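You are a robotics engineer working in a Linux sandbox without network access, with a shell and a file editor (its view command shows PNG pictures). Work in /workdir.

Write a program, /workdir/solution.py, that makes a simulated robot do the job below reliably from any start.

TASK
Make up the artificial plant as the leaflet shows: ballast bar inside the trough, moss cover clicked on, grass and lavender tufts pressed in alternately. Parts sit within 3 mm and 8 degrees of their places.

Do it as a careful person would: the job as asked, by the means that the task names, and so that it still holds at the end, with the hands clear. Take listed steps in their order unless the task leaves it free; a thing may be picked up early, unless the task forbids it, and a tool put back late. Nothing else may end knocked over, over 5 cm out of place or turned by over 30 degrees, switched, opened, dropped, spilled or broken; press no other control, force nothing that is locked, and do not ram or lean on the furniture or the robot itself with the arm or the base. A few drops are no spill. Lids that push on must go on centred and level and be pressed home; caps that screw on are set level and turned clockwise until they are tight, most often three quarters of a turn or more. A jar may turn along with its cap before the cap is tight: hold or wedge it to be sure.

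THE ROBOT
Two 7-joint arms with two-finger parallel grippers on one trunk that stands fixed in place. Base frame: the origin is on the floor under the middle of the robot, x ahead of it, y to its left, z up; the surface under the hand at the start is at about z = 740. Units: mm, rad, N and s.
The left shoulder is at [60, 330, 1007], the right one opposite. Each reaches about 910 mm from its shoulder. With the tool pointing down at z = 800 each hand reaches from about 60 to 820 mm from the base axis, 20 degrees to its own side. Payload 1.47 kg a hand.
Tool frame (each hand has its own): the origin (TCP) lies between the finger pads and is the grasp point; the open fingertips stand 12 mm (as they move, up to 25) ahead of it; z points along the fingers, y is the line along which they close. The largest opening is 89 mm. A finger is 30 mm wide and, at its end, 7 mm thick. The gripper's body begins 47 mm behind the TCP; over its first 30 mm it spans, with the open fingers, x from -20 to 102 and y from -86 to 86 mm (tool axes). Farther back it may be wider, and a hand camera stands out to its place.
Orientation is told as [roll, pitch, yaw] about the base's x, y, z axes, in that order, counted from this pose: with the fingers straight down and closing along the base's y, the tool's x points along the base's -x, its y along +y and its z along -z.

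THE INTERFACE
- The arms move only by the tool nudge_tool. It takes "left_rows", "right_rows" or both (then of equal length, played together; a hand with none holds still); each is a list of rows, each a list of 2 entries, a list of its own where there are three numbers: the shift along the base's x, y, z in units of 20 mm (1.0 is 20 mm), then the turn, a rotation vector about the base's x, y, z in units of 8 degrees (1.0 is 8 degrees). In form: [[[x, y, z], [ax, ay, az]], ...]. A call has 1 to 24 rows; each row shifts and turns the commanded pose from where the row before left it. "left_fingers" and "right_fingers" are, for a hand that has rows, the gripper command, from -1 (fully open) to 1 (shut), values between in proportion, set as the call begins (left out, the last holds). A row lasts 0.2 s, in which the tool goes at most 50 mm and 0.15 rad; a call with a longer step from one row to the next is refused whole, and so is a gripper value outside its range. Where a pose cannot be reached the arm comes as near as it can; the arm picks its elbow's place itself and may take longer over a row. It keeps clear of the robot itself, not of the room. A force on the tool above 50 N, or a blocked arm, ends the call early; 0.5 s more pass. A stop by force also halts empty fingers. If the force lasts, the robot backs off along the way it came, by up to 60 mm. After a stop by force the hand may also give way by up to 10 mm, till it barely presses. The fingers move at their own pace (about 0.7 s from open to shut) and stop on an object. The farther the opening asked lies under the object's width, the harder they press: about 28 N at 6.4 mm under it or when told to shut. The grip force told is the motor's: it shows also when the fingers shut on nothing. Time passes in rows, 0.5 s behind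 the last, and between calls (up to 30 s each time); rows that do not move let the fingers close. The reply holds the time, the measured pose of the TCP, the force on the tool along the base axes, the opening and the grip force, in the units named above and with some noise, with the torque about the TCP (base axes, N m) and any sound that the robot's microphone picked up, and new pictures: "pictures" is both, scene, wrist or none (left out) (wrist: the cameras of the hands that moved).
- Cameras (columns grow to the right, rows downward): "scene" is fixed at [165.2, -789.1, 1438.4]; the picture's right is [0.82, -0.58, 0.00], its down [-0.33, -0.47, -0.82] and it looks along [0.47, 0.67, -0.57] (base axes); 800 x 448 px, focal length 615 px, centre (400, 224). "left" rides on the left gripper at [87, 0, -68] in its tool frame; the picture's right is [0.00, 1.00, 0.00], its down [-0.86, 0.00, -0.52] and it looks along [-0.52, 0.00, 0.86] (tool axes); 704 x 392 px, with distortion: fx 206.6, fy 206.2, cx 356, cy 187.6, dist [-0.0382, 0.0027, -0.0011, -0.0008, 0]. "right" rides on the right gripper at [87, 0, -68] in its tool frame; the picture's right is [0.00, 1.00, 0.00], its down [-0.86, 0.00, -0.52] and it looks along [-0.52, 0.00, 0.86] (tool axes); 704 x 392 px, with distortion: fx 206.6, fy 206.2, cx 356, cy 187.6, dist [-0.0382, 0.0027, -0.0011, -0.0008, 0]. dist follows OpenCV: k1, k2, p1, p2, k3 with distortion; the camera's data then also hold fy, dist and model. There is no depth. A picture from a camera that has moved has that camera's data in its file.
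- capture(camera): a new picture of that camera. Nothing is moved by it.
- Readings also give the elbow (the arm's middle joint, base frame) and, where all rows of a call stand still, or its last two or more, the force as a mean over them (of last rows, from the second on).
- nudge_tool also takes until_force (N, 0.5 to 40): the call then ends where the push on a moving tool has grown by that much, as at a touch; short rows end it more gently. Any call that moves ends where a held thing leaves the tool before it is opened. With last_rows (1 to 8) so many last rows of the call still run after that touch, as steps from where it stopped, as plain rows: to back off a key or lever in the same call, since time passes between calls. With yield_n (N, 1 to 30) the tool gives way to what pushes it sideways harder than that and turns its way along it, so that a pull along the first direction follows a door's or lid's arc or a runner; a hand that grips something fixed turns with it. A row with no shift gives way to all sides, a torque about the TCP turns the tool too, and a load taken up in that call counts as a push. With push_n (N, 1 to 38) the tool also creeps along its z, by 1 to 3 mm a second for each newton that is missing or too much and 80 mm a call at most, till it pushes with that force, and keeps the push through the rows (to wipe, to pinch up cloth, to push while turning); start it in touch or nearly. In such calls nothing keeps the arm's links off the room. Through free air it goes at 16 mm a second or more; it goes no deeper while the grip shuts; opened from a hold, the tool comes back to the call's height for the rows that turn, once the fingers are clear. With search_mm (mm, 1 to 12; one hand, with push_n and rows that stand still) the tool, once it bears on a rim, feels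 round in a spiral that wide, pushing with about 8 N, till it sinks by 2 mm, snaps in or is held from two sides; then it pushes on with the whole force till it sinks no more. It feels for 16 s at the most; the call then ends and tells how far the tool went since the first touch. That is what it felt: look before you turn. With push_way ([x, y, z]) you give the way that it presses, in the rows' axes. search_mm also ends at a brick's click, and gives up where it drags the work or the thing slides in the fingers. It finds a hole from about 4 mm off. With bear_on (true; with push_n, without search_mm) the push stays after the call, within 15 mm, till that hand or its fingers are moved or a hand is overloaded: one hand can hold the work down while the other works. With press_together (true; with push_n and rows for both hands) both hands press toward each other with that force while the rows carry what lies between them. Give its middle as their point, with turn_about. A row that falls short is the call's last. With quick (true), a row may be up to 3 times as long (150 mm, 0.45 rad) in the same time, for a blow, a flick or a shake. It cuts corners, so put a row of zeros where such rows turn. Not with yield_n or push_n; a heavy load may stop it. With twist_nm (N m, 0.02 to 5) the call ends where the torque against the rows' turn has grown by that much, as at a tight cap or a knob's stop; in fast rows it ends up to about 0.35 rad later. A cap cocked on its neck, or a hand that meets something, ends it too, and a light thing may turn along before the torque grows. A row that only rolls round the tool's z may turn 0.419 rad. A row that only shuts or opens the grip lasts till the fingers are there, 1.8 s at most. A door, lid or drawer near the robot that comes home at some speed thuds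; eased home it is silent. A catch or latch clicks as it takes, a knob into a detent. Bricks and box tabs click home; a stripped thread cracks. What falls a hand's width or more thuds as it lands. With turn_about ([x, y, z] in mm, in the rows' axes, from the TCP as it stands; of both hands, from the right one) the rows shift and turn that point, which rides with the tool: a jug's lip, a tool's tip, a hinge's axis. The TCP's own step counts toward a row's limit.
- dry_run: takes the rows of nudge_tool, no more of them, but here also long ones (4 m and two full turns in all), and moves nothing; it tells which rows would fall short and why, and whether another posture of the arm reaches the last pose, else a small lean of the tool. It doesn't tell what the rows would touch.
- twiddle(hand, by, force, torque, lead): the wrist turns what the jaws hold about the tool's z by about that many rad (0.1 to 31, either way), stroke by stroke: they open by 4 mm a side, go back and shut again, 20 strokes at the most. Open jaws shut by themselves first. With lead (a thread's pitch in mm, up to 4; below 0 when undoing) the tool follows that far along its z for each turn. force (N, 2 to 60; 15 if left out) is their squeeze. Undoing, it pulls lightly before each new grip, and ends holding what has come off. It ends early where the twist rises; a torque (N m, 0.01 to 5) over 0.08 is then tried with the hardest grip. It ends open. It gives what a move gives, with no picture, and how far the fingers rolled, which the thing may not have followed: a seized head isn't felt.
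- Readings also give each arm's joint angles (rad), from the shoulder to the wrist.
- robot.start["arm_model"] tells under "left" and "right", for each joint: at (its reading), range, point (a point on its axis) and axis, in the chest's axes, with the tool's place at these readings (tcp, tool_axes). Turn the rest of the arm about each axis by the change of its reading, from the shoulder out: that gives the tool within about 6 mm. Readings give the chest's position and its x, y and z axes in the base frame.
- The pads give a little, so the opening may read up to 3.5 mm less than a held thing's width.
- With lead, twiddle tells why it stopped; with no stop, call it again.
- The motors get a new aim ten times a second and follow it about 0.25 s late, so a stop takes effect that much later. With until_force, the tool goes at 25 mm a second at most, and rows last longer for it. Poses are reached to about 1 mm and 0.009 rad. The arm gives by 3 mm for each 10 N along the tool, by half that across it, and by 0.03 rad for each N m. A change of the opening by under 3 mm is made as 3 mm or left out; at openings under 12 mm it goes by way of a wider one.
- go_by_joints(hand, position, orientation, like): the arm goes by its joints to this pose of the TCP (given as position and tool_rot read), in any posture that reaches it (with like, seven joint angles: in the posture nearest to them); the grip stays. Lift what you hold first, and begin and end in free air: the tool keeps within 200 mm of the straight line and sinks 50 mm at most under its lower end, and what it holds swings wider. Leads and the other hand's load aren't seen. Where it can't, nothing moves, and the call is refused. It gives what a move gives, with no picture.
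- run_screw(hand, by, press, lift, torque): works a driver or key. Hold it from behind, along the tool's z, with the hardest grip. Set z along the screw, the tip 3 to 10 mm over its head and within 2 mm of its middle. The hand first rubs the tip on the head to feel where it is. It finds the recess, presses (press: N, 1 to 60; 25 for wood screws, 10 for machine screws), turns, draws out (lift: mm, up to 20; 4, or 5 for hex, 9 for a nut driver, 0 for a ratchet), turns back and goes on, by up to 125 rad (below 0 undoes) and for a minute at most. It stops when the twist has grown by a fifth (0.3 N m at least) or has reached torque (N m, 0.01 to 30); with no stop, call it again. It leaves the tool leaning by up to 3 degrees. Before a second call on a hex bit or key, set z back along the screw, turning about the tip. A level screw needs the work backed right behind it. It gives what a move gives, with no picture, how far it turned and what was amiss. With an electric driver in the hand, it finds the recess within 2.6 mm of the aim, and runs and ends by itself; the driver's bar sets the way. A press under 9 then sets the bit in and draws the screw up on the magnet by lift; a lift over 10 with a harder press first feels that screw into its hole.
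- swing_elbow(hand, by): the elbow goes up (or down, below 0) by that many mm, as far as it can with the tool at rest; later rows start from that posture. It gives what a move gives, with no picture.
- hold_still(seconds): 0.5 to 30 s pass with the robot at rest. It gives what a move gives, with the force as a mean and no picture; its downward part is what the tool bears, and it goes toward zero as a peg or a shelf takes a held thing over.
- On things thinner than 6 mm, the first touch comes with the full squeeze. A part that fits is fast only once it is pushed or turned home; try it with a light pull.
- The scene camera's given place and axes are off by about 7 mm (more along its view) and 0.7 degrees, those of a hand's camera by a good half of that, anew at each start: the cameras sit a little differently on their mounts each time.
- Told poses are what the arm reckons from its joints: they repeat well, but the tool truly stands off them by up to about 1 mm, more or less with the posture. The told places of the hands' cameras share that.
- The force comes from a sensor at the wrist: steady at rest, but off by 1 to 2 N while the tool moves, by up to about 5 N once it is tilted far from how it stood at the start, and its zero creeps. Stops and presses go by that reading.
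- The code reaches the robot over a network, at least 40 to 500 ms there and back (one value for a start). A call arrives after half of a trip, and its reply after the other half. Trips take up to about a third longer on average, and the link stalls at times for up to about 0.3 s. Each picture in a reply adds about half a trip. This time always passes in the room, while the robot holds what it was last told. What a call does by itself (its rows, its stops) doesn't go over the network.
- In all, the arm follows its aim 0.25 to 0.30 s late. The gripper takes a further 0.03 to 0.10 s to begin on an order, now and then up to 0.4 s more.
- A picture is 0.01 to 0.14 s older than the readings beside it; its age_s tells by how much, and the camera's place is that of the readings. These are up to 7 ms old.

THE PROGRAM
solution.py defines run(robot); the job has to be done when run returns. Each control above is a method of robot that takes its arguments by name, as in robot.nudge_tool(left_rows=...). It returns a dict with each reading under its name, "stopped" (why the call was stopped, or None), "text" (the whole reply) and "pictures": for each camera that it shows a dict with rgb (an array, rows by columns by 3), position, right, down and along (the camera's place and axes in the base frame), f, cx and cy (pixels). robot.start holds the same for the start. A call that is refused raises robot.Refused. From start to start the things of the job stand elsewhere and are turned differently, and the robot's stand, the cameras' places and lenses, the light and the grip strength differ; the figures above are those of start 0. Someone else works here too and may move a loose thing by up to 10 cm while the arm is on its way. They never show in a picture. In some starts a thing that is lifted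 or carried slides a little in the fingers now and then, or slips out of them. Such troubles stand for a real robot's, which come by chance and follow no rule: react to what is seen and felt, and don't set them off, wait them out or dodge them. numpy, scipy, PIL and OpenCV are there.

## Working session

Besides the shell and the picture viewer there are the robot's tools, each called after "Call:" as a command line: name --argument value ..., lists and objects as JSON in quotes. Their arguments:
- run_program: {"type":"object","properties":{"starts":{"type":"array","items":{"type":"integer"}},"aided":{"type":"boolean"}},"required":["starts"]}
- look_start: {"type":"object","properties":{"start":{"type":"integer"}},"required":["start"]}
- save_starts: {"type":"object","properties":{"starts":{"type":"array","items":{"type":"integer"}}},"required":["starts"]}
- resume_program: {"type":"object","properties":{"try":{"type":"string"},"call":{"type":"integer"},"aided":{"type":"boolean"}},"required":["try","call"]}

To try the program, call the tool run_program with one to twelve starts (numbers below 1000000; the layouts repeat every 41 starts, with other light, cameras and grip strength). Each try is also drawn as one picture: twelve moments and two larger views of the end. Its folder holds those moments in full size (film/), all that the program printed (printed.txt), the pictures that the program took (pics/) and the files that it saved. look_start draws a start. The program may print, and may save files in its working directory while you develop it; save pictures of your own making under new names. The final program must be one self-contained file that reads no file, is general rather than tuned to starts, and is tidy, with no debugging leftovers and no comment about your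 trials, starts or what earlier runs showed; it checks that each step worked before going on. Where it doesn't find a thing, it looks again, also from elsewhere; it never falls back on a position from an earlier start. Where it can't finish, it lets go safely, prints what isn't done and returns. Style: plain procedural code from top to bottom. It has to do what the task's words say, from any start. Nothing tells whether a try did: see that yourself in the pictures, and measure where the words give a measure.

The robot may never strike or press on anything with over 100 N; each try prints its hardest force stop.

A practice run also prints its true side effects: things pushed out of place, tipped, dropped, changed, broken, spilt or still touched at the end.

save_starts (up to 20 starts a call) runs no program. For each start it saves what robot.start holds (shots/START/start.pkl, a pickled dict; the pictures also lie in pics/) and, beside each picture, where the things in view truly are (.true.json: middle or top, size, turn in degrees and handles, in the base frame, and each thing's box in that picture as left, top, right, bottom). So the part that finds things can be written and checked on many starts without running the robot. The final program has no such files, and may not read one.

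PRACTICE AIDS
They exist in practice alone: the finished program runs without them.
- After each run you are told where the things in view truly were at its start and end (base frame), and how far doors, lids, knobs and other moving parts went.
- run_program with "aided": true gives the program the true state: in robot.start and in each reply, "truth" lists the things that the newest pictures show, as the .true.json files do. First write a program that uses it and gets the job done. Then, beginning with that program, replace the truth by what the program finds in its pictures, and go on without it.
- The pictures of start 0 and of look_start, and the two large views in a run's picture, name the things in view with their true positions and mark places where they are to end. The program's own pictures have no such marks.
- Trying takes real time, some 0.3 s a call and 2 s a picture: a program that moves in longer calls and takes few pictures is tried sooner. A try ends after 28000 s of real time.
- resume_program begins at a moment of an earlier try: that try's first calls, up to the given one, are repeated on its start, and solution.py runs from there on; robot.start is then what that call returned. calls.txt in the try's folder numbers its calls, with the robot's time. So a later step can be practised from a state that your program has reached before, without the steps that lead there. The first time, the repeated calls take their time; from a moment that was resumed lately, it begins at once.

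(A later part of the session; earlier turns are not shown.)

```bash
cd /workdir && cat src/i_parts.py src/j_plant.py
```

```text
# ---------------------------------------------------------------- the bar and the cover

BAR_BITE, RIM_DEPTH, BAR_SEAT, LIP = 5.5, 8.0, 772.0, 7.5


def fitting_plan(part, trough, bite, height):
    """A grip on a part with which the right hand can set it over the trough, its top at this height."""
    for grip in box_grips("right", part, bite, (0, -12, 12, -24, 24), (0,)):
        held = relative(part, *grip[1:3])
        for flip in (0, np.pi):
            place = {"origin": at_height(trough["origin"], height), "axes": trough["axes"] @ turn(flip * UP)}
            position, axes = hand_pose(held, place)
            if (reachable("right", position + 30 * UP, axes, 622) and abs(wrap(bearing(axes[:, 0]) - outward("right", position))) < 2.5
                    and room(position, axes, grip[3], others(part, trough)) > 3):
                return grip, place
    return None


def lay_flat():
    """Sets the bar or the cover down on the bare table if it has come to lie on something else."""
    for kind in ("cover", "bar"):
        if kind in state["things"] and askew(state["things"][kind]):
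            shift_box(kind)


def ready_to_fit(kind, bite, height):
    """Measures the trough and a part, moving either nearer if need be. Gives the part, a grip and its place."""
    for _ in range(3):
        lay_flat()
        things = state["things"]
        if not fitting_plan(things[kind], things["trough"], bite, height):
            shift_box("trough" if box_grips("right", things[kind], bite, (0, -12, 12, -24, 24), (0,)) else kind)
            continue
        park("left")
        trough, part = measure("right", "trough"), measure("right", kind)
        plan = not askew(part) and fitting_plan(part, trough, bite, height)
        if plan:
            return part, *plan
    raise Setback(f"the right hand cannot bring the {kind} to the trough")


def check_load_and_trough(place):
    """From beside the trough: sees how the part lies in the fingers, and that the trough has stayed."""
    trough = state["things"]["trough"]
    position, axes = hand_pose(state["held"]["right"], place)
    aside = trough["axes"][:, 1] * np.sign(trough["axes"][:, 1] @ (shoulder("right") - position))
    view = look_from("right", at_height(position + 125 * aside, 880), axes, past_load=False)
    check_hold("right")
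    part = absolute(state["held"]["right"], *pose("right"))
    if part["kind"] == "cover":
        seen = fit_rings(part, [view], (5, 0.3, 3, 0, 0.1, 0.003))
        clear = len(seen["rings"]) > 2 and seen["error"] < 0.6
    else:
        seen = fit_box(part, [view], "bar", (5, 0.3, 3, 0, 0.1, 0.003))
        clear = seen["fit"] > 0.5
    shift, lean = within(part, seen["origin"]), np.linalg.norm(swing(part["axes"][:, 2], seen["axes"][:, 2]))
    note("in hand", shift, lean / DEG, seen.get("fit"), seen.get("rings"), seen.get("error"))  # DEBUG
    if not clear or lean > 1.5 * DEG or np.linalg.norm(shift) > 3:
        raise Setback(f"the {part['kind']} has shifted in the fingers")
    blot(view, body(seen), 4)
    found = fit_box(trough, [view], "trough", (3, 3, 0, 0, 0, 0.02), (2, 1, 0.7))
    note("trough aside", within(trough, found["origin"]), apart(found, trough), found["fit"])  # DEBUG
    if found["fit"] < 0.4 or apart(found, trough) > 5:
        raise Setback("the trough has been moved")


def feel_in(position, axes, offsets, depth):
    """Lowers what the right hand holds into a hole of this depth, whose mouth it should reach at the pose.

    Where it may have landed on the hole's bevel, a light and yielding push lets it slide in. Where it stays
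    on the rim, it is lifted and tried at the next of the offsets. Gives how far off the hole was, or None.
    """
    travel("right", position, axes)
    state["hanging"] = force_at_rest("right")[2]
    state["heard"], touches, height = [], [], position[2] + 7
    for offset in offsets:
        over = at_height(position + offset, height), axes
        if not move("right", *over, step=5, rest=1, until_force=7):
            break
        state["aim"]["right"] = pose("right")
        if play("right", [over] + line(over, (position + offset - (depth + 5) * UP, axes), 1.5), until_force=4):
            break
        touches.append(pose("right")[0][2])
        rim = max(touches + [position[2]])
        note("feel", offset @ axes, (pose("right")[0] - position) @ axes)  # DEBUG
        if touches[-1] > rim - 0.55 * depth and (len(touches) == 1 or touches[-1] < max(touches) - 1.2):
            play("right", [], rest=7, push_n=9, yield_n=1, push_way=[0, 0, -1])
            state["aim"]["right"] = pose("right")
            note("  pushed", (pose("right")[0] - position) @ axes)  # DEBUG
        if pose("right")[0][2] < rim - 0.55 * depth:
            return at_height(pose("right")[0] - position, 0)
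        height = rim + 6
        move("right", at_height(pose("right")[0], height), step=4)
    return None


def press_home(forces):
    """Presses down harder and harder till a snap is heard. Tells whether one was."""
    for force in forces:
        if not snapped():
            play("right", [], rest=8, push_n=force, push_way=[0, 0, -1])
            note("press", force, state["heard"], pose("right")[0], state["reading"]["right_ft_force"])  # DEBUG
    state["aim"]["right"] = pose("right")
    return snapped()


def snapped():
    return any("snap" in line for line in state["heard"])


def holds_fast():
    """Eases off the push and lifts by a few mm: a part that is fast takes up the trough's weight."""
    pressed = pose("right")[0][2]
    for _ in range(12):
        pull = state["hanging"] - force_at_rest("right")[2]
        note("pull", pull, pose("right")[0][2] - pressed)  # DEBUG
        if pose("right")[0][2] > pressed + 3.5:
            break
        nudge("right", (2 - 0.3 * min(pull, 0)) * UP, step=1.5)
    nudge("right", (pressed - pose("right")[0][2]) * UP, step=1.5)
    return pull > 1.5


def lower_bar():
    """The fingers do not fit deep into the trough, so they hold the bar by its top edges and let it go just over its seat."""
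    bar, grip, place = ready_to_fit("bar", BAR_BITE, TOP["trough"] - RIM_DEPTH + BAR_BITE)
    take_box("right", bar, grip)
    check_load_and_trough(place)
    height = lower("right", *hand_pose(state["held"]["right"], place), 3, 5)
    note("bar lowered", height, state["reading"]["right_ft_force"])  # DEBUG
    if not -3 < height < 4.5:
        raise Setback("the fingers do not come to rest on the trough's rim")
    release("right", 35)


def put_bar_in():
    bar = state["things"].get("bar")
    if bar and distance(state["things"]["trough"], on(bar, (0, 0, -10))) > -4:
        lower_bar()
    trough = measure("right", "trough")
    seat = dict(trough, kind="bar", origin=at_height(trough["origin"], BAR_SEAT))
    seen = fit_box(seat, [look("right")], "bar", (5, 3, 0, 0, 0, 0.03))
    note("bar seated", within(seat, seen["origin"]), turn_of(seat["axes"].T @ seen["axes"]) / DEG, seen["fit"])  # DEBUG
    if seen["fit"] < 0.85 or apart(seen, seat) > 3.5:
        raise Setback("the bar does not lie in its seat")
    state["parts"].remove("bar")
    state["things"].pop("bar", None)


def click_cover_on():
    cover, grip, place = ready_to_fit("cover", BITE["cover"], TOP["planter"] + LIP)
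    take_box("right", cover, grip)
    check_load_and_trough(place)
    offsets = np.array([(0, 0, 0), (0, 1.5, 0), (0, -1.5, 0), (2, 0, 0), (-2, 0, 0)] + list(itertools.product((-2, 2), (-1.5, 1.5), (0,))))
    if feel_in(*hand_pose(state["held"]["right"], place), offsets @ place["axes"].T, LIP) is None:
        raise Setback("the cover does not find its seat")
    if not (press_home((27, 36)) or holds_fast()):
        raise Setback("the cover does not snap in")
    trough = state["things"].pop("trough")
    state["things"]["planter"] = dict(trough, kind="planter", origin=at_height(trough["origin"], TOP["planter"]))
    state["parts"] = ["planter"]
    release("right", 76)

# ---------------------------------------------------------------- the tufts

COLLAR_HOLD, HEAD_HOLD = 19, 64
UPRIGHT = tuft_at("grass", (0, 0, HEAD_HOLD), -UP)


def tuft_grip(hand, tuft, by_collar, things=None, least=1.5):
    """The best pose and opening for taking a tuft from the side, with its cost, or None.

    By the collar, the camera stays on the peg's side, which leaves the head free for the other hand.
    """
    things = [thing for thing in things or others(tuft) if distance(thing, along(tuft, 45.0)) < 190]
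    hold, width = (COLLAR_HOLD, 14) if by_collar else (HEAD_HOLD, 32)
    if abs(slope(tuft)) > 1.0:
        direction = np.sign(slope(tuft)) * UP
        leans = {(True, False): (50,), (False, True): (-45, -30)}.get((direction[2] > 0, by_collar), ())
        rolls, tuft = np.arange(0, 360, 20), tuft_at(tuft["kind"], along(tuft, hold) - hold * direction, direction)
    elif by_collar:
        leans, rolls = (10, 2, -6, -14, 18), (0, -7, 7, -14, 14)
    else:
        leans, rolls = (10, -5, -20, 25, 40), (0, -12, 12, -24, 24)
    options = []
    for lean, roll, skew, flip in itertools.product(leans, rolls, (0, -9, 9), (0,) if by_collar else (0, 180)):
        axes = (tuft["axes"] @ turn([roll * DEG, 0, 0]) @ turn([0, lean * DEG, 0]) @ DOWN_POSE
                @ turn([0, 0, (skew + flip) * DEG]))
        tilt = np.arccos(np.clip(-axes[2, 2], -1, 1)) / DEG
        for bite, slack in itertools.product((8, 6, 4, 2), (10, 6)):
            position = along(tuft, hold) - (fingertips(width) - bite) * axes[:, 2]
            cost = 0.25 * tilt + 0.6 * abs(skew) + (8 - bite) ** 2 / 3 + (10 - slack) + flip / 180
            options.append((cost, position, axes, width + 2 * slack))
    best = None
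    for cost, position, axes, opening in sorted(options, key=lambda option: option[0]):
        if best and cost > best[0]:
            break
        shape = position + hand_shape(opening) @ axes.T
        if stretch(hand, position, axes) > 636 or shape[:, 2].min() < TABLE + 1.8:
            continue
        space = clearance(shape, things)
        cost += 2 * max(6 - space, 0) + 0.2 * max(stretch(hand, position, axes) - 615, 0)
        if space > least and (not best or cost < best[0]) and reachable(hand, position, axes, 636):
            best = cost, position, axes, opening
    return best


def examine(hand, tuft, heading):
    """Finds a tuft and its neighbours exactly, from two places over it."""
    park(OTHER[hand])
    middle, axes = along(tuft, 45.0), hand_down(heading)
    spot = at_height(middle - 55 * axes[:, 0], 870)
    aside = axes[:, 1] * np.sign(axes[:, 1] @ (shoulder(hand) - spot))
    views = [look_from(hand, spot + 90 * aside, axes), look_from(hand, spot, axes)]
    check_unmoved(views)
    found = [near for near in find_tufts(views, middle, (120, 120), 4) if near["score"] > 0.25]
    if not found:
        raise Setback(f"the {tuft['kind']} tuft is not where it was")
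    for k, near in enumerate(found):
        if slope(near) < 1.0 and np.linalg.norm(along(near, 45.0) - middle) < 60:
            flat = abs(slope(near) - LYING_SLOPE) < 0.07 and abs(along(near, 45.0)[2] - 753) < 3
            if flat:
                direction = frame(UP, near["axes"][:, 0]) @ turn([0, -LYING_SLOPE, 0])[:, 0]
                near = tuft_at(near["kind"], at_height(along(near, 45.0), 753) - 45 * direction, direction)
            found[k] = settle_tuft(near, views, (4, 2, 0, 0, 0, 0.05) if flat else (4, 2, 3, 0, 0.1, 0.05), 30, True)
    for near in found:
        gaps = [np.linalg.norm(along(known, 45.0) - along(near, 45.0)) for known in state["tufts"]]
        known = [k for k in np.argsort(gaps) if gaps[k] < 45 and not any(state["tufts"][k] is seen for seen in found)]
        if known:
            state["tufts"].pop(known[0])
        state["tufts"].append(near)
    state["tufts"] = [known for known in state["tufts"] if known is not tuft]
    note("examine", *[show(t) for t in found])  # DEBUG
    return min(found, key=lambda near: np.linalg.norm(along(near, 45.0) - middle) + 50 * (near["kind"] != tuft["kind"]))


def sweep_plan(tuft):
    """The hand and its first and last pose for pushing a tuft along the table into the open, or None."""
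    middle, points = along(tuft, 55.0), on(tuft, [(s, 0, 0) for s in (5, 30, 55, 80)])
    things = [thing for thing in others(tuft) if distance(thing, middle) < 260]
    firm = [thing for thing in things if thing["kind"] not in KINDS or top(thing) > LOW + 4]
    floor, shape, options = max(middle[2] - 14, TABLE) + 3, hand_shape(0), []
    for heading in np.arange(0, 360, 10) * DEG:
        way, across = level(heading), level(heading + np.pi / 2)
        spaces = [clearance(points + run * way, firm) for run in (0, 20, 70)]
        if min(spaces) < min(spaces[0] - 2, 20) or (middle + 70 * way)[0] < 300:
            continue
        back = 30 + np.max((middle - points) @ way)
        for slant, pitch, aside in itertools.product((-115, -90, -65, 65, 90, 115), (0, -25, 25), (0, -8, 8)):
            axes = hand_down(heading + slant * DEG, pitch * DEG)
            spot = at_height(middle + aside * across - fingertips(0) * axes[:, 2], floor - (shape @ axes[2]).min())
            ploughed = np.cos(slant * DEG) * np.sin(slant * DEG) * across
            cost = 0.1 * abs(pitch) + 0.2 * abs(aside) - min(clearance(points + 70 * way - 50 * ploughed, things), 60)
            options.append((cost + state["dice"].uniform(0, 6), spot - back * way, spot + 55 * way, axes))
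    for _, first, last, axes in sorted(options, key=lambda option: option[0]):
        path = np.vstack([place + shape @ axes.T for place in np.linspace(first, last, 6)] + [first + 60 * UP + shape @ axes.T])
        if room(first, axes, 0, things) > 2 and clearance(path, firm) > 2:
            for hand in sorted(HANDS, key=lambda hand: -SIDE[hand] * middle[1]):
                if reachable(hand, first, axes, 636) and reachable(hand, last, axes, 636):
                    return hand, first, last, axes
    return None


def sweep_out(tuft):
    """Pushes a tuft that no hand can take into the open with the shut fingertips."""
    plan = sweep_plan(tuft)
    if plan is None:
        raise Setback(f"neither hand can get at the {tuft['kind']} tuft")
    hand, first, last, axes = plan
    note("sweep", show(tuft), hand, first, last, axes[:, 0], axes[:, 2])  # DEBUG
    park(OTHER[hand])
    set_fingers(hand, 0)
    if lower(hand, first, axes, 4, 0) < 4:
        move(hand, last, step=5, until_force=6)
    release(hand, 0)
    survey()


def choose_tuft(kind):
    """The tuft to take next, the hand to take it with and whether by its collar; None if there is no grip on any."""
    for by_collar in (True, False):
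        options = [(grip[0] + 20 * (tuft["score"] < 0.25), tuft, hand)
                   for tuft in state["tufts"] if tuft["kind"] == kind and (by_collar or not tuft.get("moved"))
                   for hand in (["left"] if by_collar else HANDS)
                   for grip in [tuft_grip(hand, tuft, by_collar)] if grip]
        if options:
            return *min(options, key=lambda option: option[0])[1:], by_collar
    return None


def fetch_tuft(kind):
    """Takes a tuft of this kind by its collar with the left hand, first laying it out in the open if need be."""
    examined = None, None
    for _ in range(8):
        tufts = [tuft for tuft in state["tufts"] if tuft["kind"] == kind]
        if not tufts:
            raise Setback(f"no {kind} tuft is to be seen")
        choice = choose_tuft(kind)
        if choice is None:
            tuft = max(tufts, key=lambda tuft: tuft["score"] + state["dice"].uniform(0, 0.2))
            hand = "left" if tuft["origin"][1] > 0 else "right"
            if tuft is examined[0]:
                sweep_out(tuft)
            else:
                examined = examine(hand, tuft, outward(hand, tuft["origin"])), hand
            continue
        tuft, hand, by_collar = choice
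        grip = tuft_grip(hand, tuft, by_collar)
        note("chosen", show(tuft), hand, by_collar, grip[0], grip[3])  # DEBUG
        if tuft is not examined[0] or hand != examined[1]:
            tuft = examine(hand, tuft, bearing(grip[2][:, 0]))
            examined, grip = (tuft, hand), tuft_grip(hand, tuft, by_collar)
            if not grip or tuft["kind"] != kind:
                continue
        grasp(hand, tuft, *grip[1:], (10, 23) if by_collar else (24, 36))
        state["held"][hand] = between_fingers(state["held"][hand])
        nudge(hand, 25 * UP, step=8)
        if by_collar:
            return
        put_down(hand)
        state["tufts"][-1].update(score=1.0, moved=True)
    raise Setback(f"no {kind} tuft could be taken by its collar")


def between_fingers(held):
    """A held tuft, set squarely into the plane between the fingers."""
    direction = unit(held["axes"][:, 0] * (1, 0, 1))
    return dict(held, origin=held["origin"] * (1, 0, 1), axes=np.column_stack([direction, (0, 1, 0), np.cross(direction, (0, 1, 0))]))


def droop(held):
    """How far a tuft held by its collar has swung from across the fingers towards their tips."""
    return np.arctan2(held["axes"][2, 0], -held["axes"][0, 0])


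def find_offered(views):
    """Where the tuft is in the left hand, however it may have swung between the fingers."""
    position, axes = pose("left")
    held, pad = state["held"]["left"], gap("left") / 2
    views = [in_hand(view, "left") for view in views]
    side = np.sign(camera(views[0])[0][1])
    blot(views[0], lattice([(-15, 15), (side * pad, side * (pad + 9)), (-30, fingertips(2 * pad))], 60), 1)
    score = silhouette(views, held)

    def guesses(changes):
        angles = 20 * DEG + changes[:, 4]
        directions = unit(np.column_stack([-np.cos(angles), changes[:, 5], np.sin(angles)]))
        return (0, 0, 18) + changes[:, :3] - COLLAR_HOLD * directions, directions

    change = search(lambda changes: score(*guesses(changes)), np.array([3, 1, 3.5, 0, 0.7, 0.03]))
    (tip,), (direction,) = guesses(change[None])
    return dict(absolute(tuft_at(held["kind"], tip, direction), position, axes), score=score(tip[None], direction[None])[0])


def facing(tuft):
    """The right hand's axes for taking an offered tuft end on, its camera away from the left hand."""
    return frame(-tuft["axes"][:, 0], -tuft["axes"][:, 2])


def from_the_side(tuft):
    """The right hand's pose from which its camera sees an offered tuft broadside."""
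    axes = hand_down(-25 * DEG, -32 * DEG)
    return along(tuft, 45.0) + 168 * level(-25 * DEG) + 109 * UP - axes @ CAMERA, axes


def meeting_pose(held):
    """The left hand's pose for the hand-over: as low as there is room for both hands, with the tuft's head up."""
    axes = hand_down(np.pi / 2, -np.clip(droop(held) + 65 * DEG, 40 * DEG, 95 * DEG))
    tall = [thing for thing in others() if top(thing) > LOW + 4]
    for z, y, x in itertools.product((845, 875, 910, 950, 1000), (40, 0, 80, -40, -80), (475, 445, 415)):
        position = np.array([x, y, z], float)
        tuft = absolute(held, position, axes)
        takes = [from_the_side(tuft)] + [(along(tuft, s), facing(tuft)) for s in (67.0, 150.0)]
        points = np.vstack([position + bulk("left") @ axes.T] + [place + hand_shape(OPEN) @ spin.T for place, spin in takes])
        if (points[:, 2].min() > LOW + 10 and clearance(points, tall) > 35 and reachable("left", position, axes)
                and all(reachable("right", *take, 628) for take in takes)):
            return position, axes
    raise Setback("there is no room for the hands to meet")


def offer():
    """Holds the tuft out and finds it with the right camera. Gives its place."""
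    for _ in range(3):
        held = state["held"]["left"]
        position, axes = meeting_pose(held)
        travel("left", position, axes)
        move("left", position, step=20)
        tuft = absolute(held, *pose("left"))
        position, axes = from_the_side(tuft)
        travel("right", position + (0, -40, 20), axes)
        move("right", position)
        views = [look("right")]
        move("right", along(tuft, 150.0), facing(tuft))
        views.append(look("right"))
        check_hold("left")
        seen = find_offered(views)
        note("offered", pose("left")[0], droop(held) / DEG, droop(relative(seen, *pose("left"))) / DEG, show(seen), true_tuft("right"))  # DEBUG
        keep("offered", tuft=tuft, seen=seen, views=views, left=pose("left"))  # DEBUG
        if seen["score"] < 0.15:
            break
        state["held"]["left"] = dict(between_fingers(relative(seen, *pose("left"))), width=held["width"])
        if abs(droop(state["held"]["left"]) - droop(held)) < 12 * DEG:
            return seen
        nudge("right", (0, -130, 30))
    raise Setback("the tuft in the left hand is not to be made out")


def hand_over():
    """Passes the tuft from the left hand to the right, which takes it by the head, end on."""
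    tuft = offer()
    axes, (position, left_axes) = facing(tuft), pose("left")
    left = position + hand_shape(gap("left")) @ left_axes.T
    hold = next((hold for hold in np.arange(67.0, 80) if
                 cdist(along(tuft, hold) + hand_shape(32) @ axes.T, left).min() > 8), 80.0)
    move("right", along(tuft, 125.0), axes, opening=58, rest=2)
    if not move("right", along(tuft, hold), step=6, until_force=5):
        nudge("right", -60 * axes[:, 2], step=15)
        raise Setback("the right hand met the tuft before its fingers were round it")
    width = set_fingers("right", 0)
    note("received", hold, width, state["reading"]["right_ft_force"])  # DEBUG
    if not 26 < width < 36:
        set_fingers("right", 58)
        nudge("right", -60 * axes[:, 2], step=15)
        raise Setback("the right hand did not get hold of the tuft")
    state["held"] = {"left": None, "right": dict(relative(tuft, *pose("right")), width=width)}
    set_fingers("left", 45)
    nudge("left", -35 * left_axes[:, 2], step=12)
    nudge("left", (0, 60, 0), step=20, opening=OPEN)


def in_hand(view, hand):
    """The view with its place told in a hand's own axes."""
    position, axes = pose(hand)
    return dict(view, eye=(view["eye"] - position) @ axes, axes=axes.T @ view["axes"])


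def inspect_held(spot, guess):
    """Finds how the tuft sits in the right hand, which turns it round before the left camera.

    Gives the right camera's first view of it.
    """
    spot, watching, views = at_height(spot, 955), hand_down(np.pi / 2, -55 * DEG), []
    post = (0, 165, -72) - watching @ CAMERA
    while room(spot + post, watching, OPEN, others()) < 12:
        spot = spot + 10 * UP
    travel("left", spot + post + (0, 60, 0), watching)
    travel("right", spot, hand_down(-120 * DEG))
    move("left", spot + post, step=20)
    first = look("right", past_load=False)
    for heading in (-120, -45, 30):
        move("right", spot, hand_down(heading * DEG))
        views.append(in_hand(look("left"), "right"))
    own = in_hand(look("right", past_load=False), "right")
    nudge("left", (0, 90, 0))
    check_hold("right")
    held = fit_peg(settle_tuft(guess, views, (8, 3, 4, 0, 0.15, 0.15), HEAD_HOLD, False), own, views)
    note("inspect", held["origin"], along(held, 45.0), held["agree"], true_tuft("right"))  # DEBUG
    keep("inspect", guess=guess, held=held, views=views + [own], right=pose("right"))  # DEBUG
    _, aside, ahead = held["origin"]
    if held["agree"] < 2 or held["axes"][2, 0] > -np.cos(20 * DEG) or abs(aside) > 8 or not 50 < ahead < 85:
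        raise Setback("the tuft does not sit well in the right hand")
    state["held"]["right"] = held
    return first


def sits_alike(before, after):
    """Tells whether two views of the right camera show the tuft at the same place between the fingers."""
    kind = state["held"]["right"]["kind"]
    windows = [cv2.GaussianBlur(likeness(view, kind), (0, 0), 3)[215:365, 335:378].ravel() for view in (before, after)]
    note("alike", np.corrcoef(windows)[0, 1])  # DEBUG
    return np.corrcoef(windows)[0, 1] > 0.78


def planting_pose(planter, number, held):
    """The right hand's pose with the tuft upright and its tip at a socket's mouth; None if it cannot get there."""
    socket, options = on(planter, SOCKETS[number]), []
    leaflet = [state["things"][name] for name in state["things"] if name == "leaflet"]
    for heading in bearing(planter["axes"][:, 0]) + np.array([0, np.pi]):
        axes = hand_down(heading)
        axes = turn(swing(axes @ held["axes"][:, 0], UP)) @ axes
        position = socket - axes @ held["origin"]
        if reachable("right", position + 15 * UP, axes, 632) and room(position - SEATED * UP, axes, 50, leaflet) > 4:
            options.append((abs(wrap(heading - outward("right", socket))), position, axes))
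    return min(options, key=lambda option: option[0])[1:] if options else None


def find_socket(number):
    """Sets the planter by its rings, seen from beside this socket or else from right over it. Gives that view."""
    planter = state["things"]["planter"]
    target = planting_pose(planter, number, state["held"]["right"])
    if target is None:
        raise Setback("the socket is out of reach")
    axes = hand_down(bearing(target[1][:, 0]))
    side = np.sign(axes[:, 1] @ (MEETING[0] - planter["origin"]) + 1e-6)
    for aside in (70, 30, 0):
        view = look_from("right", on(planter, SOCKETS[number]) + axes @ ((7, side * aside, -194) - CAMERA), axes)
        seen = fit_rings(planter, [view], (6, 6, 0, 0, 0, 0.01))
        note("socket", number, within(planter, seen["origin"]), seen["rings"], seen["error"])  # DEBUG
        if number in seen["rings"] and seen["error"] < 1 and not set(seen["rings"]) & set(state["planted"]):
            state["things"]["planter"] = seen
            return view
    raise Setback("the planter is not where it was")


def press_in(number):
    """Lowers the peg into its socket, feeling round for the hole if it misses, and presses it till it snaps.

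    The aim is corrected by how far off the holes were for the tufts before. Tells whether it found the hole.
    """
    position, axes = planting_pose(state["things"]["planter"], number, state["held"]["right"])
    usual = axes @ np.sum(state["misses"], axis=0) / (len(state["misses"]) - 0.7)
    offsets = [at_height(usual, 0) + radius * level(angle) for radius, count in ((0, 1), (2.6, 6), (5, 10))
               for angle in np.arange(count) * 2 * np.pi / count]
    miss = feel_in(position, axes, offsets, SEATED)
    if miss is None:
        return False
    state["misses"].append(miss @ axes)
    state["planted"].append(number)
    state["loose"].append(number)
    if press_home((17, 24)):
        state["loose"].remove(number)
    release("right", 50)
    return True


def press_again(number):
    """Takes a tuft that stands in its socket squarely by the head and presses it home."""
    park("left")
    target = planting_pose(measure("right", "planter"), number, UPRIGHT)
    if target is None:
        raise Setback("the socket is out of reach")
    position, axes = target[0] - SEATED * UP, target[1]
    travel("right", position, axes)
    state["hanging"], state["heard"] = force_at_rest("right")[2], []
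    grasp("right", planted([number])[0], position, axes, 50, (26, 36))
    fast = press_home((17, 24, 32)) or holds_fast()
    release("right", 50)
    if not fast:
        raise Setback("the tuft does not snap in")
    state["loose"].remove(number)


def plant(number):
    fetch_tuft(KINDS[number % 2])
    hand_over()
    spot, received = state["aim"]["right"][0], state["held"]["right"]
    for _ in range(3):
        view = inspect_held(spot, received)
        park("left")
        if sits_alike(view, find_socket(number)) and press_in(number):
            return
    raise Setback("the tuft does not find its socket")


def check_planted():
    """Looks at the row from above, and counts a socket as empty again if no tuft of its kind stands over it."""
    park("left")
    planter = state["things"]["planter"]
    views = [look_over("right", planter, aside) for aside in (110, 0)]
    for number in list(state["planted"]):
        head = on(planter, SOCKETS[number] + lattice([(-6, 6), (-6, 6), (45, 60)], 4))
        shown = evidence(views, "bloom" if number % 2 else "blade", head).mean()
        note("check", number, shown)  # DEBUG
        if shown < -0.6:
            state["planted"].remove(number)


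def clear_round_planter():
    """Moves the planter into the open if a socket is out of reach or its tufts would stand in the hands' way."""
    planter = state["things"]["planter"]
    in_reach = all(stretch("right", on(planter, SOCKETS[number]) + 90 * UP, DOWN_POSE) < 615
                   and planting_pose(planter, number, UPRIGHT) for number in (0, 3, 6))
    hindered = any(not tuft_grip("left", tuft, True, others(tuft) + planted(range(7)), least=5)
                   for tuft in state["tufts"] if distance(planter, along(tuft, 45.0)) < 150)
    note("planter", in_reach, hindered, distance(planter, MEETING))  # DEBUG
    if hindered or not in_reach or distance(planter, MEETING).min() < 110:
        shift_box("planter")
```

```bash
cd /workdir && cat src/g_survey.py src/k_run.py
```

```text
# ---------------------------------------------------------------- looking the table over

def table_views(attempt):
    """Views of the whole table from both hands; each attempt takes them from somewhere else."""
    side, views = (260, 150, 380)[attempt % 3], []
    for hand in HANDS:
        for x, pitch in ((400, 12), (590, 25)):
            travel(hand, np.array([x, side * SIDE[hand], 1030.0]), hand_down(0.0, pitch * DEG))
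            views.append(snapshot(hand))
        park(hand)
    return views


def survey():
    """Finds everything that is on the table, afresh. The bar may be out of sight in the trough."""
    for _ in range(3):
        views = table_views(state["surveys"])
        state["surveys"] += 1
        things = {"leaflet": find_leaflet(views)}
        views = without(views, [things["leaflet"]] if things["leaflet"] else [])
        raised = []
        for kind in state["parts"] + ["rack"]:
            things[kind] = find_box(kind, without(views, raised)) or (state["things"].get(kind) if raised else None)
            if kind in ("bar", "cover") and things[kind] and askew(things[kind]):
                raised.append(things[kind])
        missing = [kind for kind in state["parts"] if not things[kind] and kind != "bar"]
        if missing:
            continue
        if "planter" in things:
            things["planter"] = fit_rings(things["planter"], views, (10, 10, 0, 0, 0, 0.05))
        state["things"] = {kind: thing for kind, thing in things.items() if thing}
        state["tufts"] = find_tufts(views, most=7 - len(state["planted"]))
        state["views"] = views
        note("survey", *[show(t) for t in others()])  # DEBUG
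        return
    raise Setback(f"the {missing[0]} is nowhere to be seen")


def look_over(hand, box, aside=0):
    """A view from above with a box's whole length in it."""
    heading = outward(hand, box["origin"])
    heading += wrap(bearing(box["axes"][:, 0]) - heading, np.pi)
    axes = hand_down(heading, 15 * DEG)
    eye = box["origin"] + SIZE[box["kind"]][0] * (0.15 * level(heading) + 0.8 * UP)
    eye += aside * axes[:, 1] * np.sign(axes[:, 1] @ (shoulder(hand) - eye))
    return look_from(hand, eye - axes @ CAMERA, axes)


def measure(hand, kind):
    """Finds a box exactly; one that lies askew takes a second view."""
    box = state["things"][kind]
    for _ in range(3):
        views = [look_over(hand, box, aside) for aside in ((110, 0) if askew(box) else (0,))]
        found = find_box(kind, views, box["origin"], (300, 300))
        if found is None:
            break
        if kind in ("cover", "planter"):
            found = fit_rings(found, views, (4, 4, 0, 0, 0, 0.03))
        state["things"][kind] = found
        note("measure", hand, show(found), found["fit"], apart(found, box), found.get("rings"), found.get("error"))  # DEBUG
        if apart(found, box) < 20 and askew(found) <= askew(box):
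            return found
        box = found
    raise Setback(f"the {kind} is not where it was")


def calibrate(hand, kind):
    """Finds how a hand's camera sits on its mount, from three views of the rings on the cover."""
    park("left")
    box = measure("right", kind)
    if hand == "left":
        park("right")
    middle = min(on(box, SOCKETS[2:5]), key=lambda socket: np.linalg.norm(socket - shoulder(hand)))
    heading = outward(hand, middle)
    for pitch in (0, 15, 28, 40):
        turns = [hand_down(heading, pitch * DEG) @ turn([0, 0, angle * DEG]) for angle in (85, 0, -85)]
        poses = [(middle - axes @ (40, 0, 105 + pitch), axes) for axes in turns]
        if all(stretch(hand, *place) < 636 for place in poses):
            break
    views = [look_from(hand, *place) for place in poses]
    for _ in range(2):
        box = fit_rings(box, views, (10, 10, 0, 0, 0, 0.05), with_mount=True)
        state["mount"][hand] = state["mount"][hand] + box["mount"]
    note("calibrate", hand, state["mount"][hand], len(box["rings"]), box["error"], show(box))  # DEBUG
    if len(box["rings"]) < 10 or box["error"] > 0.5:
        state["mount"][hand] = np.zeros(6)
        raise Setback(f"the {hand} camera's views of the {kind} do not agree")
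    state["things"][kind] = box


def check_unmoved(views):
    """Makes sure that the boxes in these views still are where they were."""
    for kind, box in state["things"].items():
        if kind != "leaflet":
            length, width, _ = SIZE[kind]
            for end in (-1, 1):
                points = on(box, lattice([(0, length / 2 - 12), (12 - width / 2, width / 2 - 12), (0, 0)], 10) * (end, 1, 1))
                bare = evidence(views, "table", points)
                if np.count_nonzero(bare) > 30 and np.mean(bare[bare != 0] > 0) > 0.4:
                    raise Setback(f"the {kind} has been moved")

# ---------------------------------------------------------------- the job

def begin(robot):
    start = robot.start
    state.update(robot=robot, reading=start, heard=[], chest=np.array(start["chest position"], float),
                 table={}, things={}, tufts=[], planted=[], loose=[], parts=["bar", "cover", "trough"], surveys=0,
                 setback=None, misses=[np.zeros(3)], dice=np.random.default_rng(0))
    state["arms"] = {hand: {key: np.array(value, float) for key, value in start["arm_model"][hand].items()}
                     for hand in HANDS}
    state["aim"] = {hand: pose(hand) for hand in HANDS}
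    state["mount"] = {hand: np.zeros(6) for hand in HANDS}
    state["held"] = {hand: None for hand in HANDS}


def free_hands():
    """Puts down what the hands hold, and takes them up and out of the way."""
    for hand in ("right", "left"):
        state["aim"][hand] = pose(hand)
        if not holds(hand):
            release(hand, min(gap(hand) + 16, OPEN))
            park(hand)
    for hand in HANDS:
        if state["held"][hand]:
            put_down(hand)
            park(hand)


def persist(step, *arguments):
    """Does a step; after a setback frees the hands, looks the table over and tries again. Tells whether it worked."""
    for attempt in range(7):
        try:
            if state["setback"]:
                free_hands()
                survey()
                state["setback"] = None
            note("STEP", step.__name__, arguments, attempt)  # DEBUG
            step(*arguments)
            return True
        except (Setback, state["robot"].Refused) as setback:
            print(f"Setback: {setback}.")
            note("Setback:", setback)  # DEBUG
            state["setback"] = setback
    return False


def empty_sockets():
    return [number for number in (0, 2, 4, 6, 1, 3, 5) if number not in state["planted"]]


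def assemble():
    """Goes through the leaflet's steps. Gives what is left undone."""
    if not (persist(survey) and persist(calibrate, "right", "cover") and persist(put_bar_in)):
        return "the bar, the cover and the tufts"
    if not persist(click_cover_on):
        return "the cover and the tufts"
    persist(clear_round_planter)
    if not (persist(calibrate, "left", "planter") and persist(survey)):
        return "the tufts"
    for _ in range(2):
        for number in empty_sockets():
            persist(plant, number)
            if number in state["loose"]:
                persist(press_again, number)
        persist(check_planted)
        if not empty_sockets():
            break
    return ", ".join(f"the {KINDS[number % 2]} tuft of socket {number + 1}"
                     for number in sorted({*empty_sockets(), *state["loose"]}))


def run(robot):
    begin(robot)
    for hand in HANDS:
        by_joints(hand, np.array([400, 260 * SIDE[hand], 1030.0]), hand_down(0.0, 12 * DEG))
    undone = assemble()
    state["setback"] = None
    persist(free_hands)
    print(f"Not done: {undone}." if undone else "The plant is made up.")
```

```bash
cd /workdir && cat src/c_see.py src/d_rings.py
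```

```text
# ---------------------------------------------------------------- pictures

# A colour is (log red/green, log blue/green, log green), each counted from the table's own.
# It belongs to a class where every row (three weights and an offset) comes out above zero.
COLOURS = {
    "table": [(25, 0, 0, 2), (-25, 0, 0, 2), (0, 18, 0, 2), (0, -18, 0, 2)],
    "slate": [(7, 7, 0, -0.95), (0, 20, 0, 0), (-12, 12, -2.4, 0.4), (0, -12, 0, 4.8)],
    "shade": [(0, 0, -3, -3.15), (0, 12, 0, 1), (0, -12, 0, 4.8)],
    "bar": [(10, 0, 0, -1), (0, 20, 0, 1.4), (12, -12, 2.4, -0.2)],
    "cover": [(20, 0, 0, -0.8), (-25, 0, 0, 6.3), (3, -5, 0, -1)],
    "margin": [(10, 0, 0, -1), (0, 20, 0, 1.4), (0, 0, 5, 0.5)],
    "rack": [(7, 0, 0, -1.5), (0, -15, 0, 0.3)],
    "green": [(-20, 0, 0, 1.5), (0, -7, 0, -1)],
    "blade": [(-20, 0, 0, 1.5), (0, -4, 0, -2.2)],
    "bloom": [(10, 0, 0, -1.5), (0, 8, 0, -2.6)],
}
MIXTURES = {"trough": ("slate", "shade"), "filled": ("slate", "bar"), "planter": ("trough", "cover", "lavender"),
            "grass": ("green",), "lavender": ("green", "bloom")}
OWN_FINGERS = np.array([(0, 392), (110, 290), (205, 222), (250, 207), (304, 207), (296, 310), (416, 310),
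                        (408, 207), (462, 207), (507, 222), (602, 290), (704, 392)])


def study(hand, picture):
    """Turns a hand camera's picture into a view: its place, its lens and its colours."""
    light = np.log(cv2.GaussianBlur(picture["rgb"].astype(np.float32), (0, 0), 0.7) + 6)
    view = {"hand": hand, "eye": np.array(picture["position"], float),
            "axes": np.array([picture["right"], picture["down"], picture["along"]], float).T,
            "lens": (picture["f"], picture["fy"], picture["cx"], picture["cy"], *picture["dist"]),
            "tint": np.dstack([light[..., 0] - light[..., 1], light[..., 2] - light[..., 1], light[..., 1]]),
            "hidden": cv2.fillPoly(np.zeros(light.shape[:2], np.uint8), [OWN_FINGERS], 1), "classes": {}}
    if hand not in state["table"]:
        rows, columns, seen = pixels(view, ground(np.array([550.0, 0.0]), (200, 450), TABLE, 10))
        state["table"][hand] = np.median(view["tint"][rows[seen], columns[seen]], axis=0)
    view["tint"] -= state["table"][hand]
    return view


def snapshot(hand):
    play(hand, [], rest=1)
    state["aim"][hand] = pose(hand)
    return study(hand, state["robot"].capture(camera=hand)["pictures"][hand])


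def look(hand, past_load=True):
    """A view in which the leaflet's pictures, and unless told otherwise what the hand holds, count as hidden."""
    view = snapshot(hand)
    if "leaflet" in state["things"]:
        blot(view, body(state["things"]["leaflet"]))
    if past_load and state["held"][hand]:
        blot(view, body(absolute(state["held"][hand], *pose(hand))), 5)
    return view


def camera(view, extra=0):
    """The camera's place and axes, corrected for how it really sits on its mount."""
    mount = state["mount"][view["hand"]] + extra
    return view["eye"] + view["axes"] @ mount[:3], view["axes"] @ turn(mount[3:])


def project(view, points, extra=0):
    eye, axes = camera(view, extra)
    fx, fy, cx, cy, k1, k2, p1, p2, k3 = view["lens"]
    local = (points - eye) @ axes
    depth = np.maximum(local[..., 2], 1.0)
    x, y = local[..., 0] / depth, local[..., 1] / depth
    r = np.minimum(x * x + y * y, 6)
    scale = 1 + r * (k1 + r * (k2 + r * k3))
    return np.stack([cx + fx * (x * scale + 2 * p1 * x * y + p2 * (r + 2 * x * x)),
                     cy + fy * (y * scale + 2 * p2 * x * y + p1 * (r + 2 * y * y))], axis=-1)


def pixels(view, points):
    """Row and column of each point, and whether the view shows that place."""
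    height, width = view["hidden"].shape
    spot = np.rint(project(view, points)).astype(int)
    rows, columns = spot[..., 1].clip(0, height - 1), spot[..., 0].clip(0, width - 1)
    return rows, columns, (rows == spot[..., 1]) & (columns == spot[..., 0]) & (view["hidden"][rows, columns] == 0)


def sample(image, spots):
    return ndimage.map_coordinates(image, [spots[..., 1], spots[..., 0]], order=1, mode="nearest")


def likeness(view, colour):
    """From -1 to 1 for each pixel: how well it fits a class of colour."""
    if colour in MIXTURES:
        return np.max([likeness(view, part) for part in MIXTURES[colour]], axis=0)
    if colour not in view["classes"]:
        tests = np.array(COLOURS[colour], np.float32)
        view["classes"][colour] = (view["tint"] @ tests[:, :3].T + tests[:, 3]).min(axis=2).clip(-1, 1)
    return view["classes"][colour]


def blot(view, points, margin=2):
    """Marks what these points cover in the view as hidden."""
    eye, axes = camera(view)
    points = points[unit(points - eye) @ axes[:, 2] > 0.4]
    if len(points):
        hull = cv2.convexHull(np.rint(project(view, points)).astype(np.int32))
        cv2.fillConvexPoly(view["hidden"], hull, 1)
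        cv2.polylines(view["hidden"], [hull], True, 1, 2 * margin + 1)


def without(views, things, margin=2):
    """Copies of the views in which these things count as hidden."""
    views = [dict(view, hidden=view["hidden"].copy()) for view in views]
    for view, thing in itertools.product(views, things):
        blot(view, body(thing), margin)
    return views


def ground(middle, half, z, step):
    x, y = (middle[k] + np.arange(-half[k], half[k] + step / 2, step) for k in (0, 1))
    return np.stack(np.broadcast_arrays(x[:, None], y[None, :], float(z)), axis=-1)


def evidence(views, colour, points):
    """How well each point fits a class of colour, as a mean over the views that show it."""
    total, count = np.zeros((2, *points.shape[:-1]))
    for view in views:
        rows, columns, seen = pixels(view, points)
        total += likeness(view, colour)[rows, columns] * seen
        count += seen
    return total / np.maximum(count, 1)


# ---------------------------------------------------------------- finding the box-shaped things

# A thing has a kind, an origin and axes whose x runs along it. The origin of a box is the middle
# of its top, that of a tuft the tip of its peg. The planter is the trough with its cover on; the
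# margin is the white strip at the foot of the leaflet.
SIZE = {"trough": (292, 58, 50), "bar": (200, 30, 28), "cover": (292, 58, 9.5), "planter": (292, 58, 59.5),
        "rack": (210, 96, 17), "margin": (420, 24, 5), "leaflet": (440, 305, 40)}
TOP = {"trough": 790.0, "bar": 768.0, "cover": 757.0, "planter": 799.5, "rack": 757.0, "margin": 745.0}
WORK_MIDDLE, WORK_HALF = np.array([580.0, 0.0]), (380, 720)


def on(thing, local):
    return thing["origin"] + np.asarray(local, float) @ thing["axes"].T


def within(thing, points):
    return (points - thing["origin"]) @ thing["axes"]


def shifted(thing, change):
    """The thing after a shift and a turn along and about its own axes."""
    return dict(thing, origin=on(thing, change[:3]), axes=thing["axes"] @ turn(change[3:]))


def lattice(spans, spacing):
    ticks = [np.linspace(low, high, 2 + int((high - low) / spacing)) for low, high in spans]
    return np.stack(np.meshgrid(*ticks), axis=-1).reshape(-1, 3)


def body(thing):
    """Points all over a thing, a tuft's leaves included."""
    if thing["kind"] in KINDS:
        return on(thing, [(s, r * np.cos(a), r * np.sin(a)) for a in np.arange(8) * np.pi / 4
                          for s, r in ((0, 4), (12, 8), (32, 9), (55, 22), (80, 23), (92, 12))])
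    length, width, depth = SIZE[thing["kind"]]
    return on(thing, lattice([(-length / 2, length / 2), (-width / 2, width / 2), (-depth, 0)], 30))


def apart(a, b):
    """How far the ends of one place of a box are from those of another, either way round."""
    ends = [(-SIZE[a["kind"]][0] / 2, 0, 0), (SIZE[a["kind"]][0] / 2, 0, 0)]
    return min(np.linalg.norm((on(a, ends) - on(b, order))[:, :2], axis=1).max() for order in (ends, ends[::-1]))


def spot_boxes(kind, views, middle, half, z):
    """The best few matches for a rectangle of this kind's size and colour at a height."""
    step, (length, width, _) = 4, SIZE[kind]
    points = ground(middle, half, z, step)
    plan = evidence(views, "filled" if kind == "trough" else kind, points).astype(np.float32)
    offsets = ground((0, 0), [step * (length // 2 // step + 8)] * 2, 0, step)
    turns, matches, found = [frame(UP, level(heading)) for heading in np.arange(0, 180, 3) * DEG], [], []
    for axes in turns:
        beyond = (np.abs(offsets @ axes)[..., :2] - (length / 2, width / 2)).max(axis=2)
        inside, around = np.clip(0.5 - beyond / step, 0, 1), (beyond > 6) & (beyond < 22)
        matches.append(cv2.filter2D(plan, -1, np.float32(inside / inside.sum() - around / around.sum()),
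                                    borderType=cv2.BORDER_CONSTANT))
    matches = np.array(matches)
    while len(found) < 3 and matches.max() > 0.8:
        k, i, j = np.unravel_index(matches.argmax(), matches.shape)
        found.append({"kind": kind, "origin": points[i, j], "axes": turns[k]})
        matches[:, np.linalg.norm(points - points[i, j], axis=2) < length / 2] = 0
    return found


def box_outline(thing, eye):
    """Points on the edges that bound the box as seen from the eye, and the way outward from each."""
    half = np.array(SIZE[thing["kind"]]) / 2
    middle = np.array([0, 0, -half[2]])
    sight = within(thing, eye) - middle
    points, outward = [], []
    for along, a, b in ((0, 1, 2), (1, 2, 0), (2, 0, 1)):
        for side_a, side_b in ((-1, -1), (-1, 1), (1, -1), (1, 1)):
            if (side_a * sight[a] > half[a]) != (side_b * sight[b] > half[b]):
                run = np.arange(3 - half[along], half[along] - 2, 5 if along == 0 else 1.5)
                edge = np.zeros((len(run), 3))
                edge[:, along], edge[:, a], edge[:, b] = run, side_a * half[a], side_b * half[b]
                normal = unit(np.cross(np.eye(3)[along], edge[0] - sight))
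                points.append(edge + middle)
                outward.append(np.tile(normal * np.sign(normal @ edge[0]), (len(run), 1)))
    return np.vstack(points), np.vstack(outward)


def fit_box(box, views, colour, leeway, blurs=(4, 2, 1, 0.7)):
    """Moves a box till its outline lies on the border of its colour in all the views.

    leeway tells how far it may be off along and about its own axes. The result carries the share
    of its outline that was found, as "fit".
    """
    leeway = np.array(leeway, float)
    free, change = leeway > 0, np.zeros(6)
    for blur in blurs:
        now, edges, shown, found = shifted(box, change), [], 0, 0
        for view in views:
            eye = camera(view)[0]
            local, outward = box_outline(now, eye)
            pixel = np.linalg.norm(on(now, local) - eye, axis=1)[:, None] / view["lens"][0]
            doubt = 0 if state["mount"][view["hand"]].any() else 3
            reach = outward * (pixel * (1.5 + blur) + doubt)
            inner, outer = (pixels(view, on(now, local + side * reach)) for side in (-1, 1))
            image, seen = likeness(view, colour), inner[2] & outer[2]
            clear = seen & (image[inner[:2]] > 0) & (image[outer[:2]] < 0)
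            shown, found = shown + seen.sum(), found + clear.sum()
            edges.append((view, cv2.GaussianBlur(image, (0, 0), blur), local[clear if blur < 2 else seen]))

        def misfit(values):
            change[free] = values * leeway[free]
            moved = shifted(box, change)
            return np.concatenate([sample(image, project(view, on(moved, local))) for view, image, local in edges]
                                  + [0.5 * values])

        misfit(least_squares(misfit, change[free] / leeway[free], loss="soft_l1", f_scale=0.4, max_nfev=25).x)
    return dict(shifted(box, change), fit=found / max(shown, 40))


def askew(box):
    """Tells whether a box lies on something else than the table."""
    return body(box)[:, 2].max() > TOP[box["kind"]] + 7


def find_box(kind, views, middle=WORK_MIDDLE, half=WORK_HALF):
    """Finds a box in a patch of the table, and keeps its ends the way round they were.

    The bar and the cover may have fallen, so they are also looked for on top of other things,
    once the right camera is known well enough to tell heights.
    """
    before, found = state["things"].get(kind), [(0.45, None)]
    loose = kind in ("bar", "cover") and state["mount"]["right"].any()
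    for lift in (0, 20, 45) if loose else (0,):
        boxes = spot_boxes(kind, views, middle, half, TOP[kind] + lift)
        if before and not loose:
            boxes.insert(1, before)
        for rank, box in enumerate(boxes):
            if before and box["axes"][:, 0] @ before["axes"][:, 0] < 0:
                box["axes"] = box["axes"] @ turn(np.pi * UP)
            if not lift:
                clear = without(views, planted(planter=box)) if kind == "planter" else views
                flat = fit_box(box, clear, kind, (10, 10, 0, 0, 0, 0.1))
                note("box", show(flat), flat["fit"])  # DEBUG
                if flat["fit"] > 0.9:
                    return flat
                found.append((flat["fit"] - 0.1 * rank * (box is not before), flat))
            if loose:
                free = fit_box(box, views, kind, (10, 10, 15, 0.1, 0.15, 0.1), (6, 4, 2, 1, 0.7))
                note("box askew", lift, show(free), free["axes"][:, 2], free["fit"])  # DEBUG
                if askew(free) and body(free)[:, 2].min() > TABLE - 8:
                    found.append((free["fit"] - 0.1 * rank - 0.12, free))
    return max(found, key=lambda option: option[0])[1]


def find_leaflet(views):
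    """The leaflet as a slab that leans back from the line on which it stands, or None."""
    strips = spot_boxes("margin", views, np.array([820.0, 0.0]), (200, 560), TOP["margin"])
    if not strips:
        return None
    strip = strips[0]
    back = strip["axes"][:, 1] * np.sign(strip["axes"][0, 1])
    middle = at_height(strip["origin"] - 14 * back, TABLE) + 148 * (0.89 * UP + 0.45 * back)
    return {"kind": "leaflet", "origin": middle, "axes": frame(0.45 * UP - 0.89 * back, strip["axes"][:, 0])}

# ---------------------------------------------------------------- sockets and camera mounts

SOCKETS = np.array([(39.0 * k, 0.0, 0.0) for k in range(-3, 4)])
MOUNT_LEEWAY = np.array([5, 5, 5, 0.01, 0.01, 0.01])


def find_rings(view, cover):
    """The numbers of the open sockets that the view shows, and the pixel of each one's pale ring."""
    step = 0.5
    patch, core = ground((0, 0), (24, 24), 0, step), ground((0, 0), (11, 11), 0, step)
    radius, sector = np.linalg.norm(core, axis=2), np.arctan2(core[..., 1], core[..., 0]) // (np.pi / 3)
    ring, moss = (radius > 5) & (radius < 8), (radius > 8) & (radius <= 11)
    numbers, spots = [], []
    for number, socket in enumerate(SOCKETS):
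        light = np.exp(sample(view["tint"][..., 2], project(view, on(cover, socket + patch))))
        match = cv2.matchTemplate(light, np.float32(ring / ring.sum() - moss / moss.sum()), cv2.TM_CCORR)
        i, j = np.add(np.unravel_index(match[1:-1, 1:-1].argmax(), np.subtract(match.shape, 2)), 1)
        window = light[i:i + len(core), j:j + len(core)]
        contrast = min(window[ring & (sector == k)].mean() / window[moss & (sector == k)].mean() for k in range(-3, 3))
        if contrast < 1.3 or match[i, j] < match.max():
            continue
        fine = [(b - a) / (4 * top - 2 * a - 2 * b) for a, top, b in (match[i - 1:i + 2, j], match[i, j - 1:j + 2])]
        middle = socket + patch[i + len(core) // 2, j + len(core) // 2] + step * np.r_[fine, 0]
        if pixels(view, on(cover, middle + core))[2].all():
            numbers.append(number)
            spots.append(project(view, on(cover, middle)))
    return numbers, np.reshape(spots, (-1, 2))


def fit_rings(cover, views, leeway, with_mount=False):
    """Moves the cover, and if asked the camera on its mount, till the rings are where they are seen.

    The result carries the numbers of the "rings", their mean "error" in pixels and the change of "mount".
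    """
    sightings = [(view, *find_rings(view, cover)) for view in views]
    count = sum(len(numbers) for _, numbers, _ in sightings)
    scale = np.r_[leeway, MOUNT_LEEWAY * with_mount]

    def misfit(values):
        moved = shifted(cover, (values * scale)[:6])
        return np.concatenate([(project(view, on(moved, SOCKETS[numbers]), (values * scale)[6:]) - spots).ravel()
                               for view, numbers, spots in sightings] + [0.5 * values])

    best = least_squares(misfit, np.zeros(12), loss="soft_l1")
    error = np.sqrt(np.sum(best.fun[:2 * count] ** 2) / max(count, 1))
    rings = [number for _, numbers, _ in sightings for number in numbers]
    return dict(shifted(cover, (best.x * scale)[:6]), rings=rings, error=error, mount=(best.x * scale)[6:])
```

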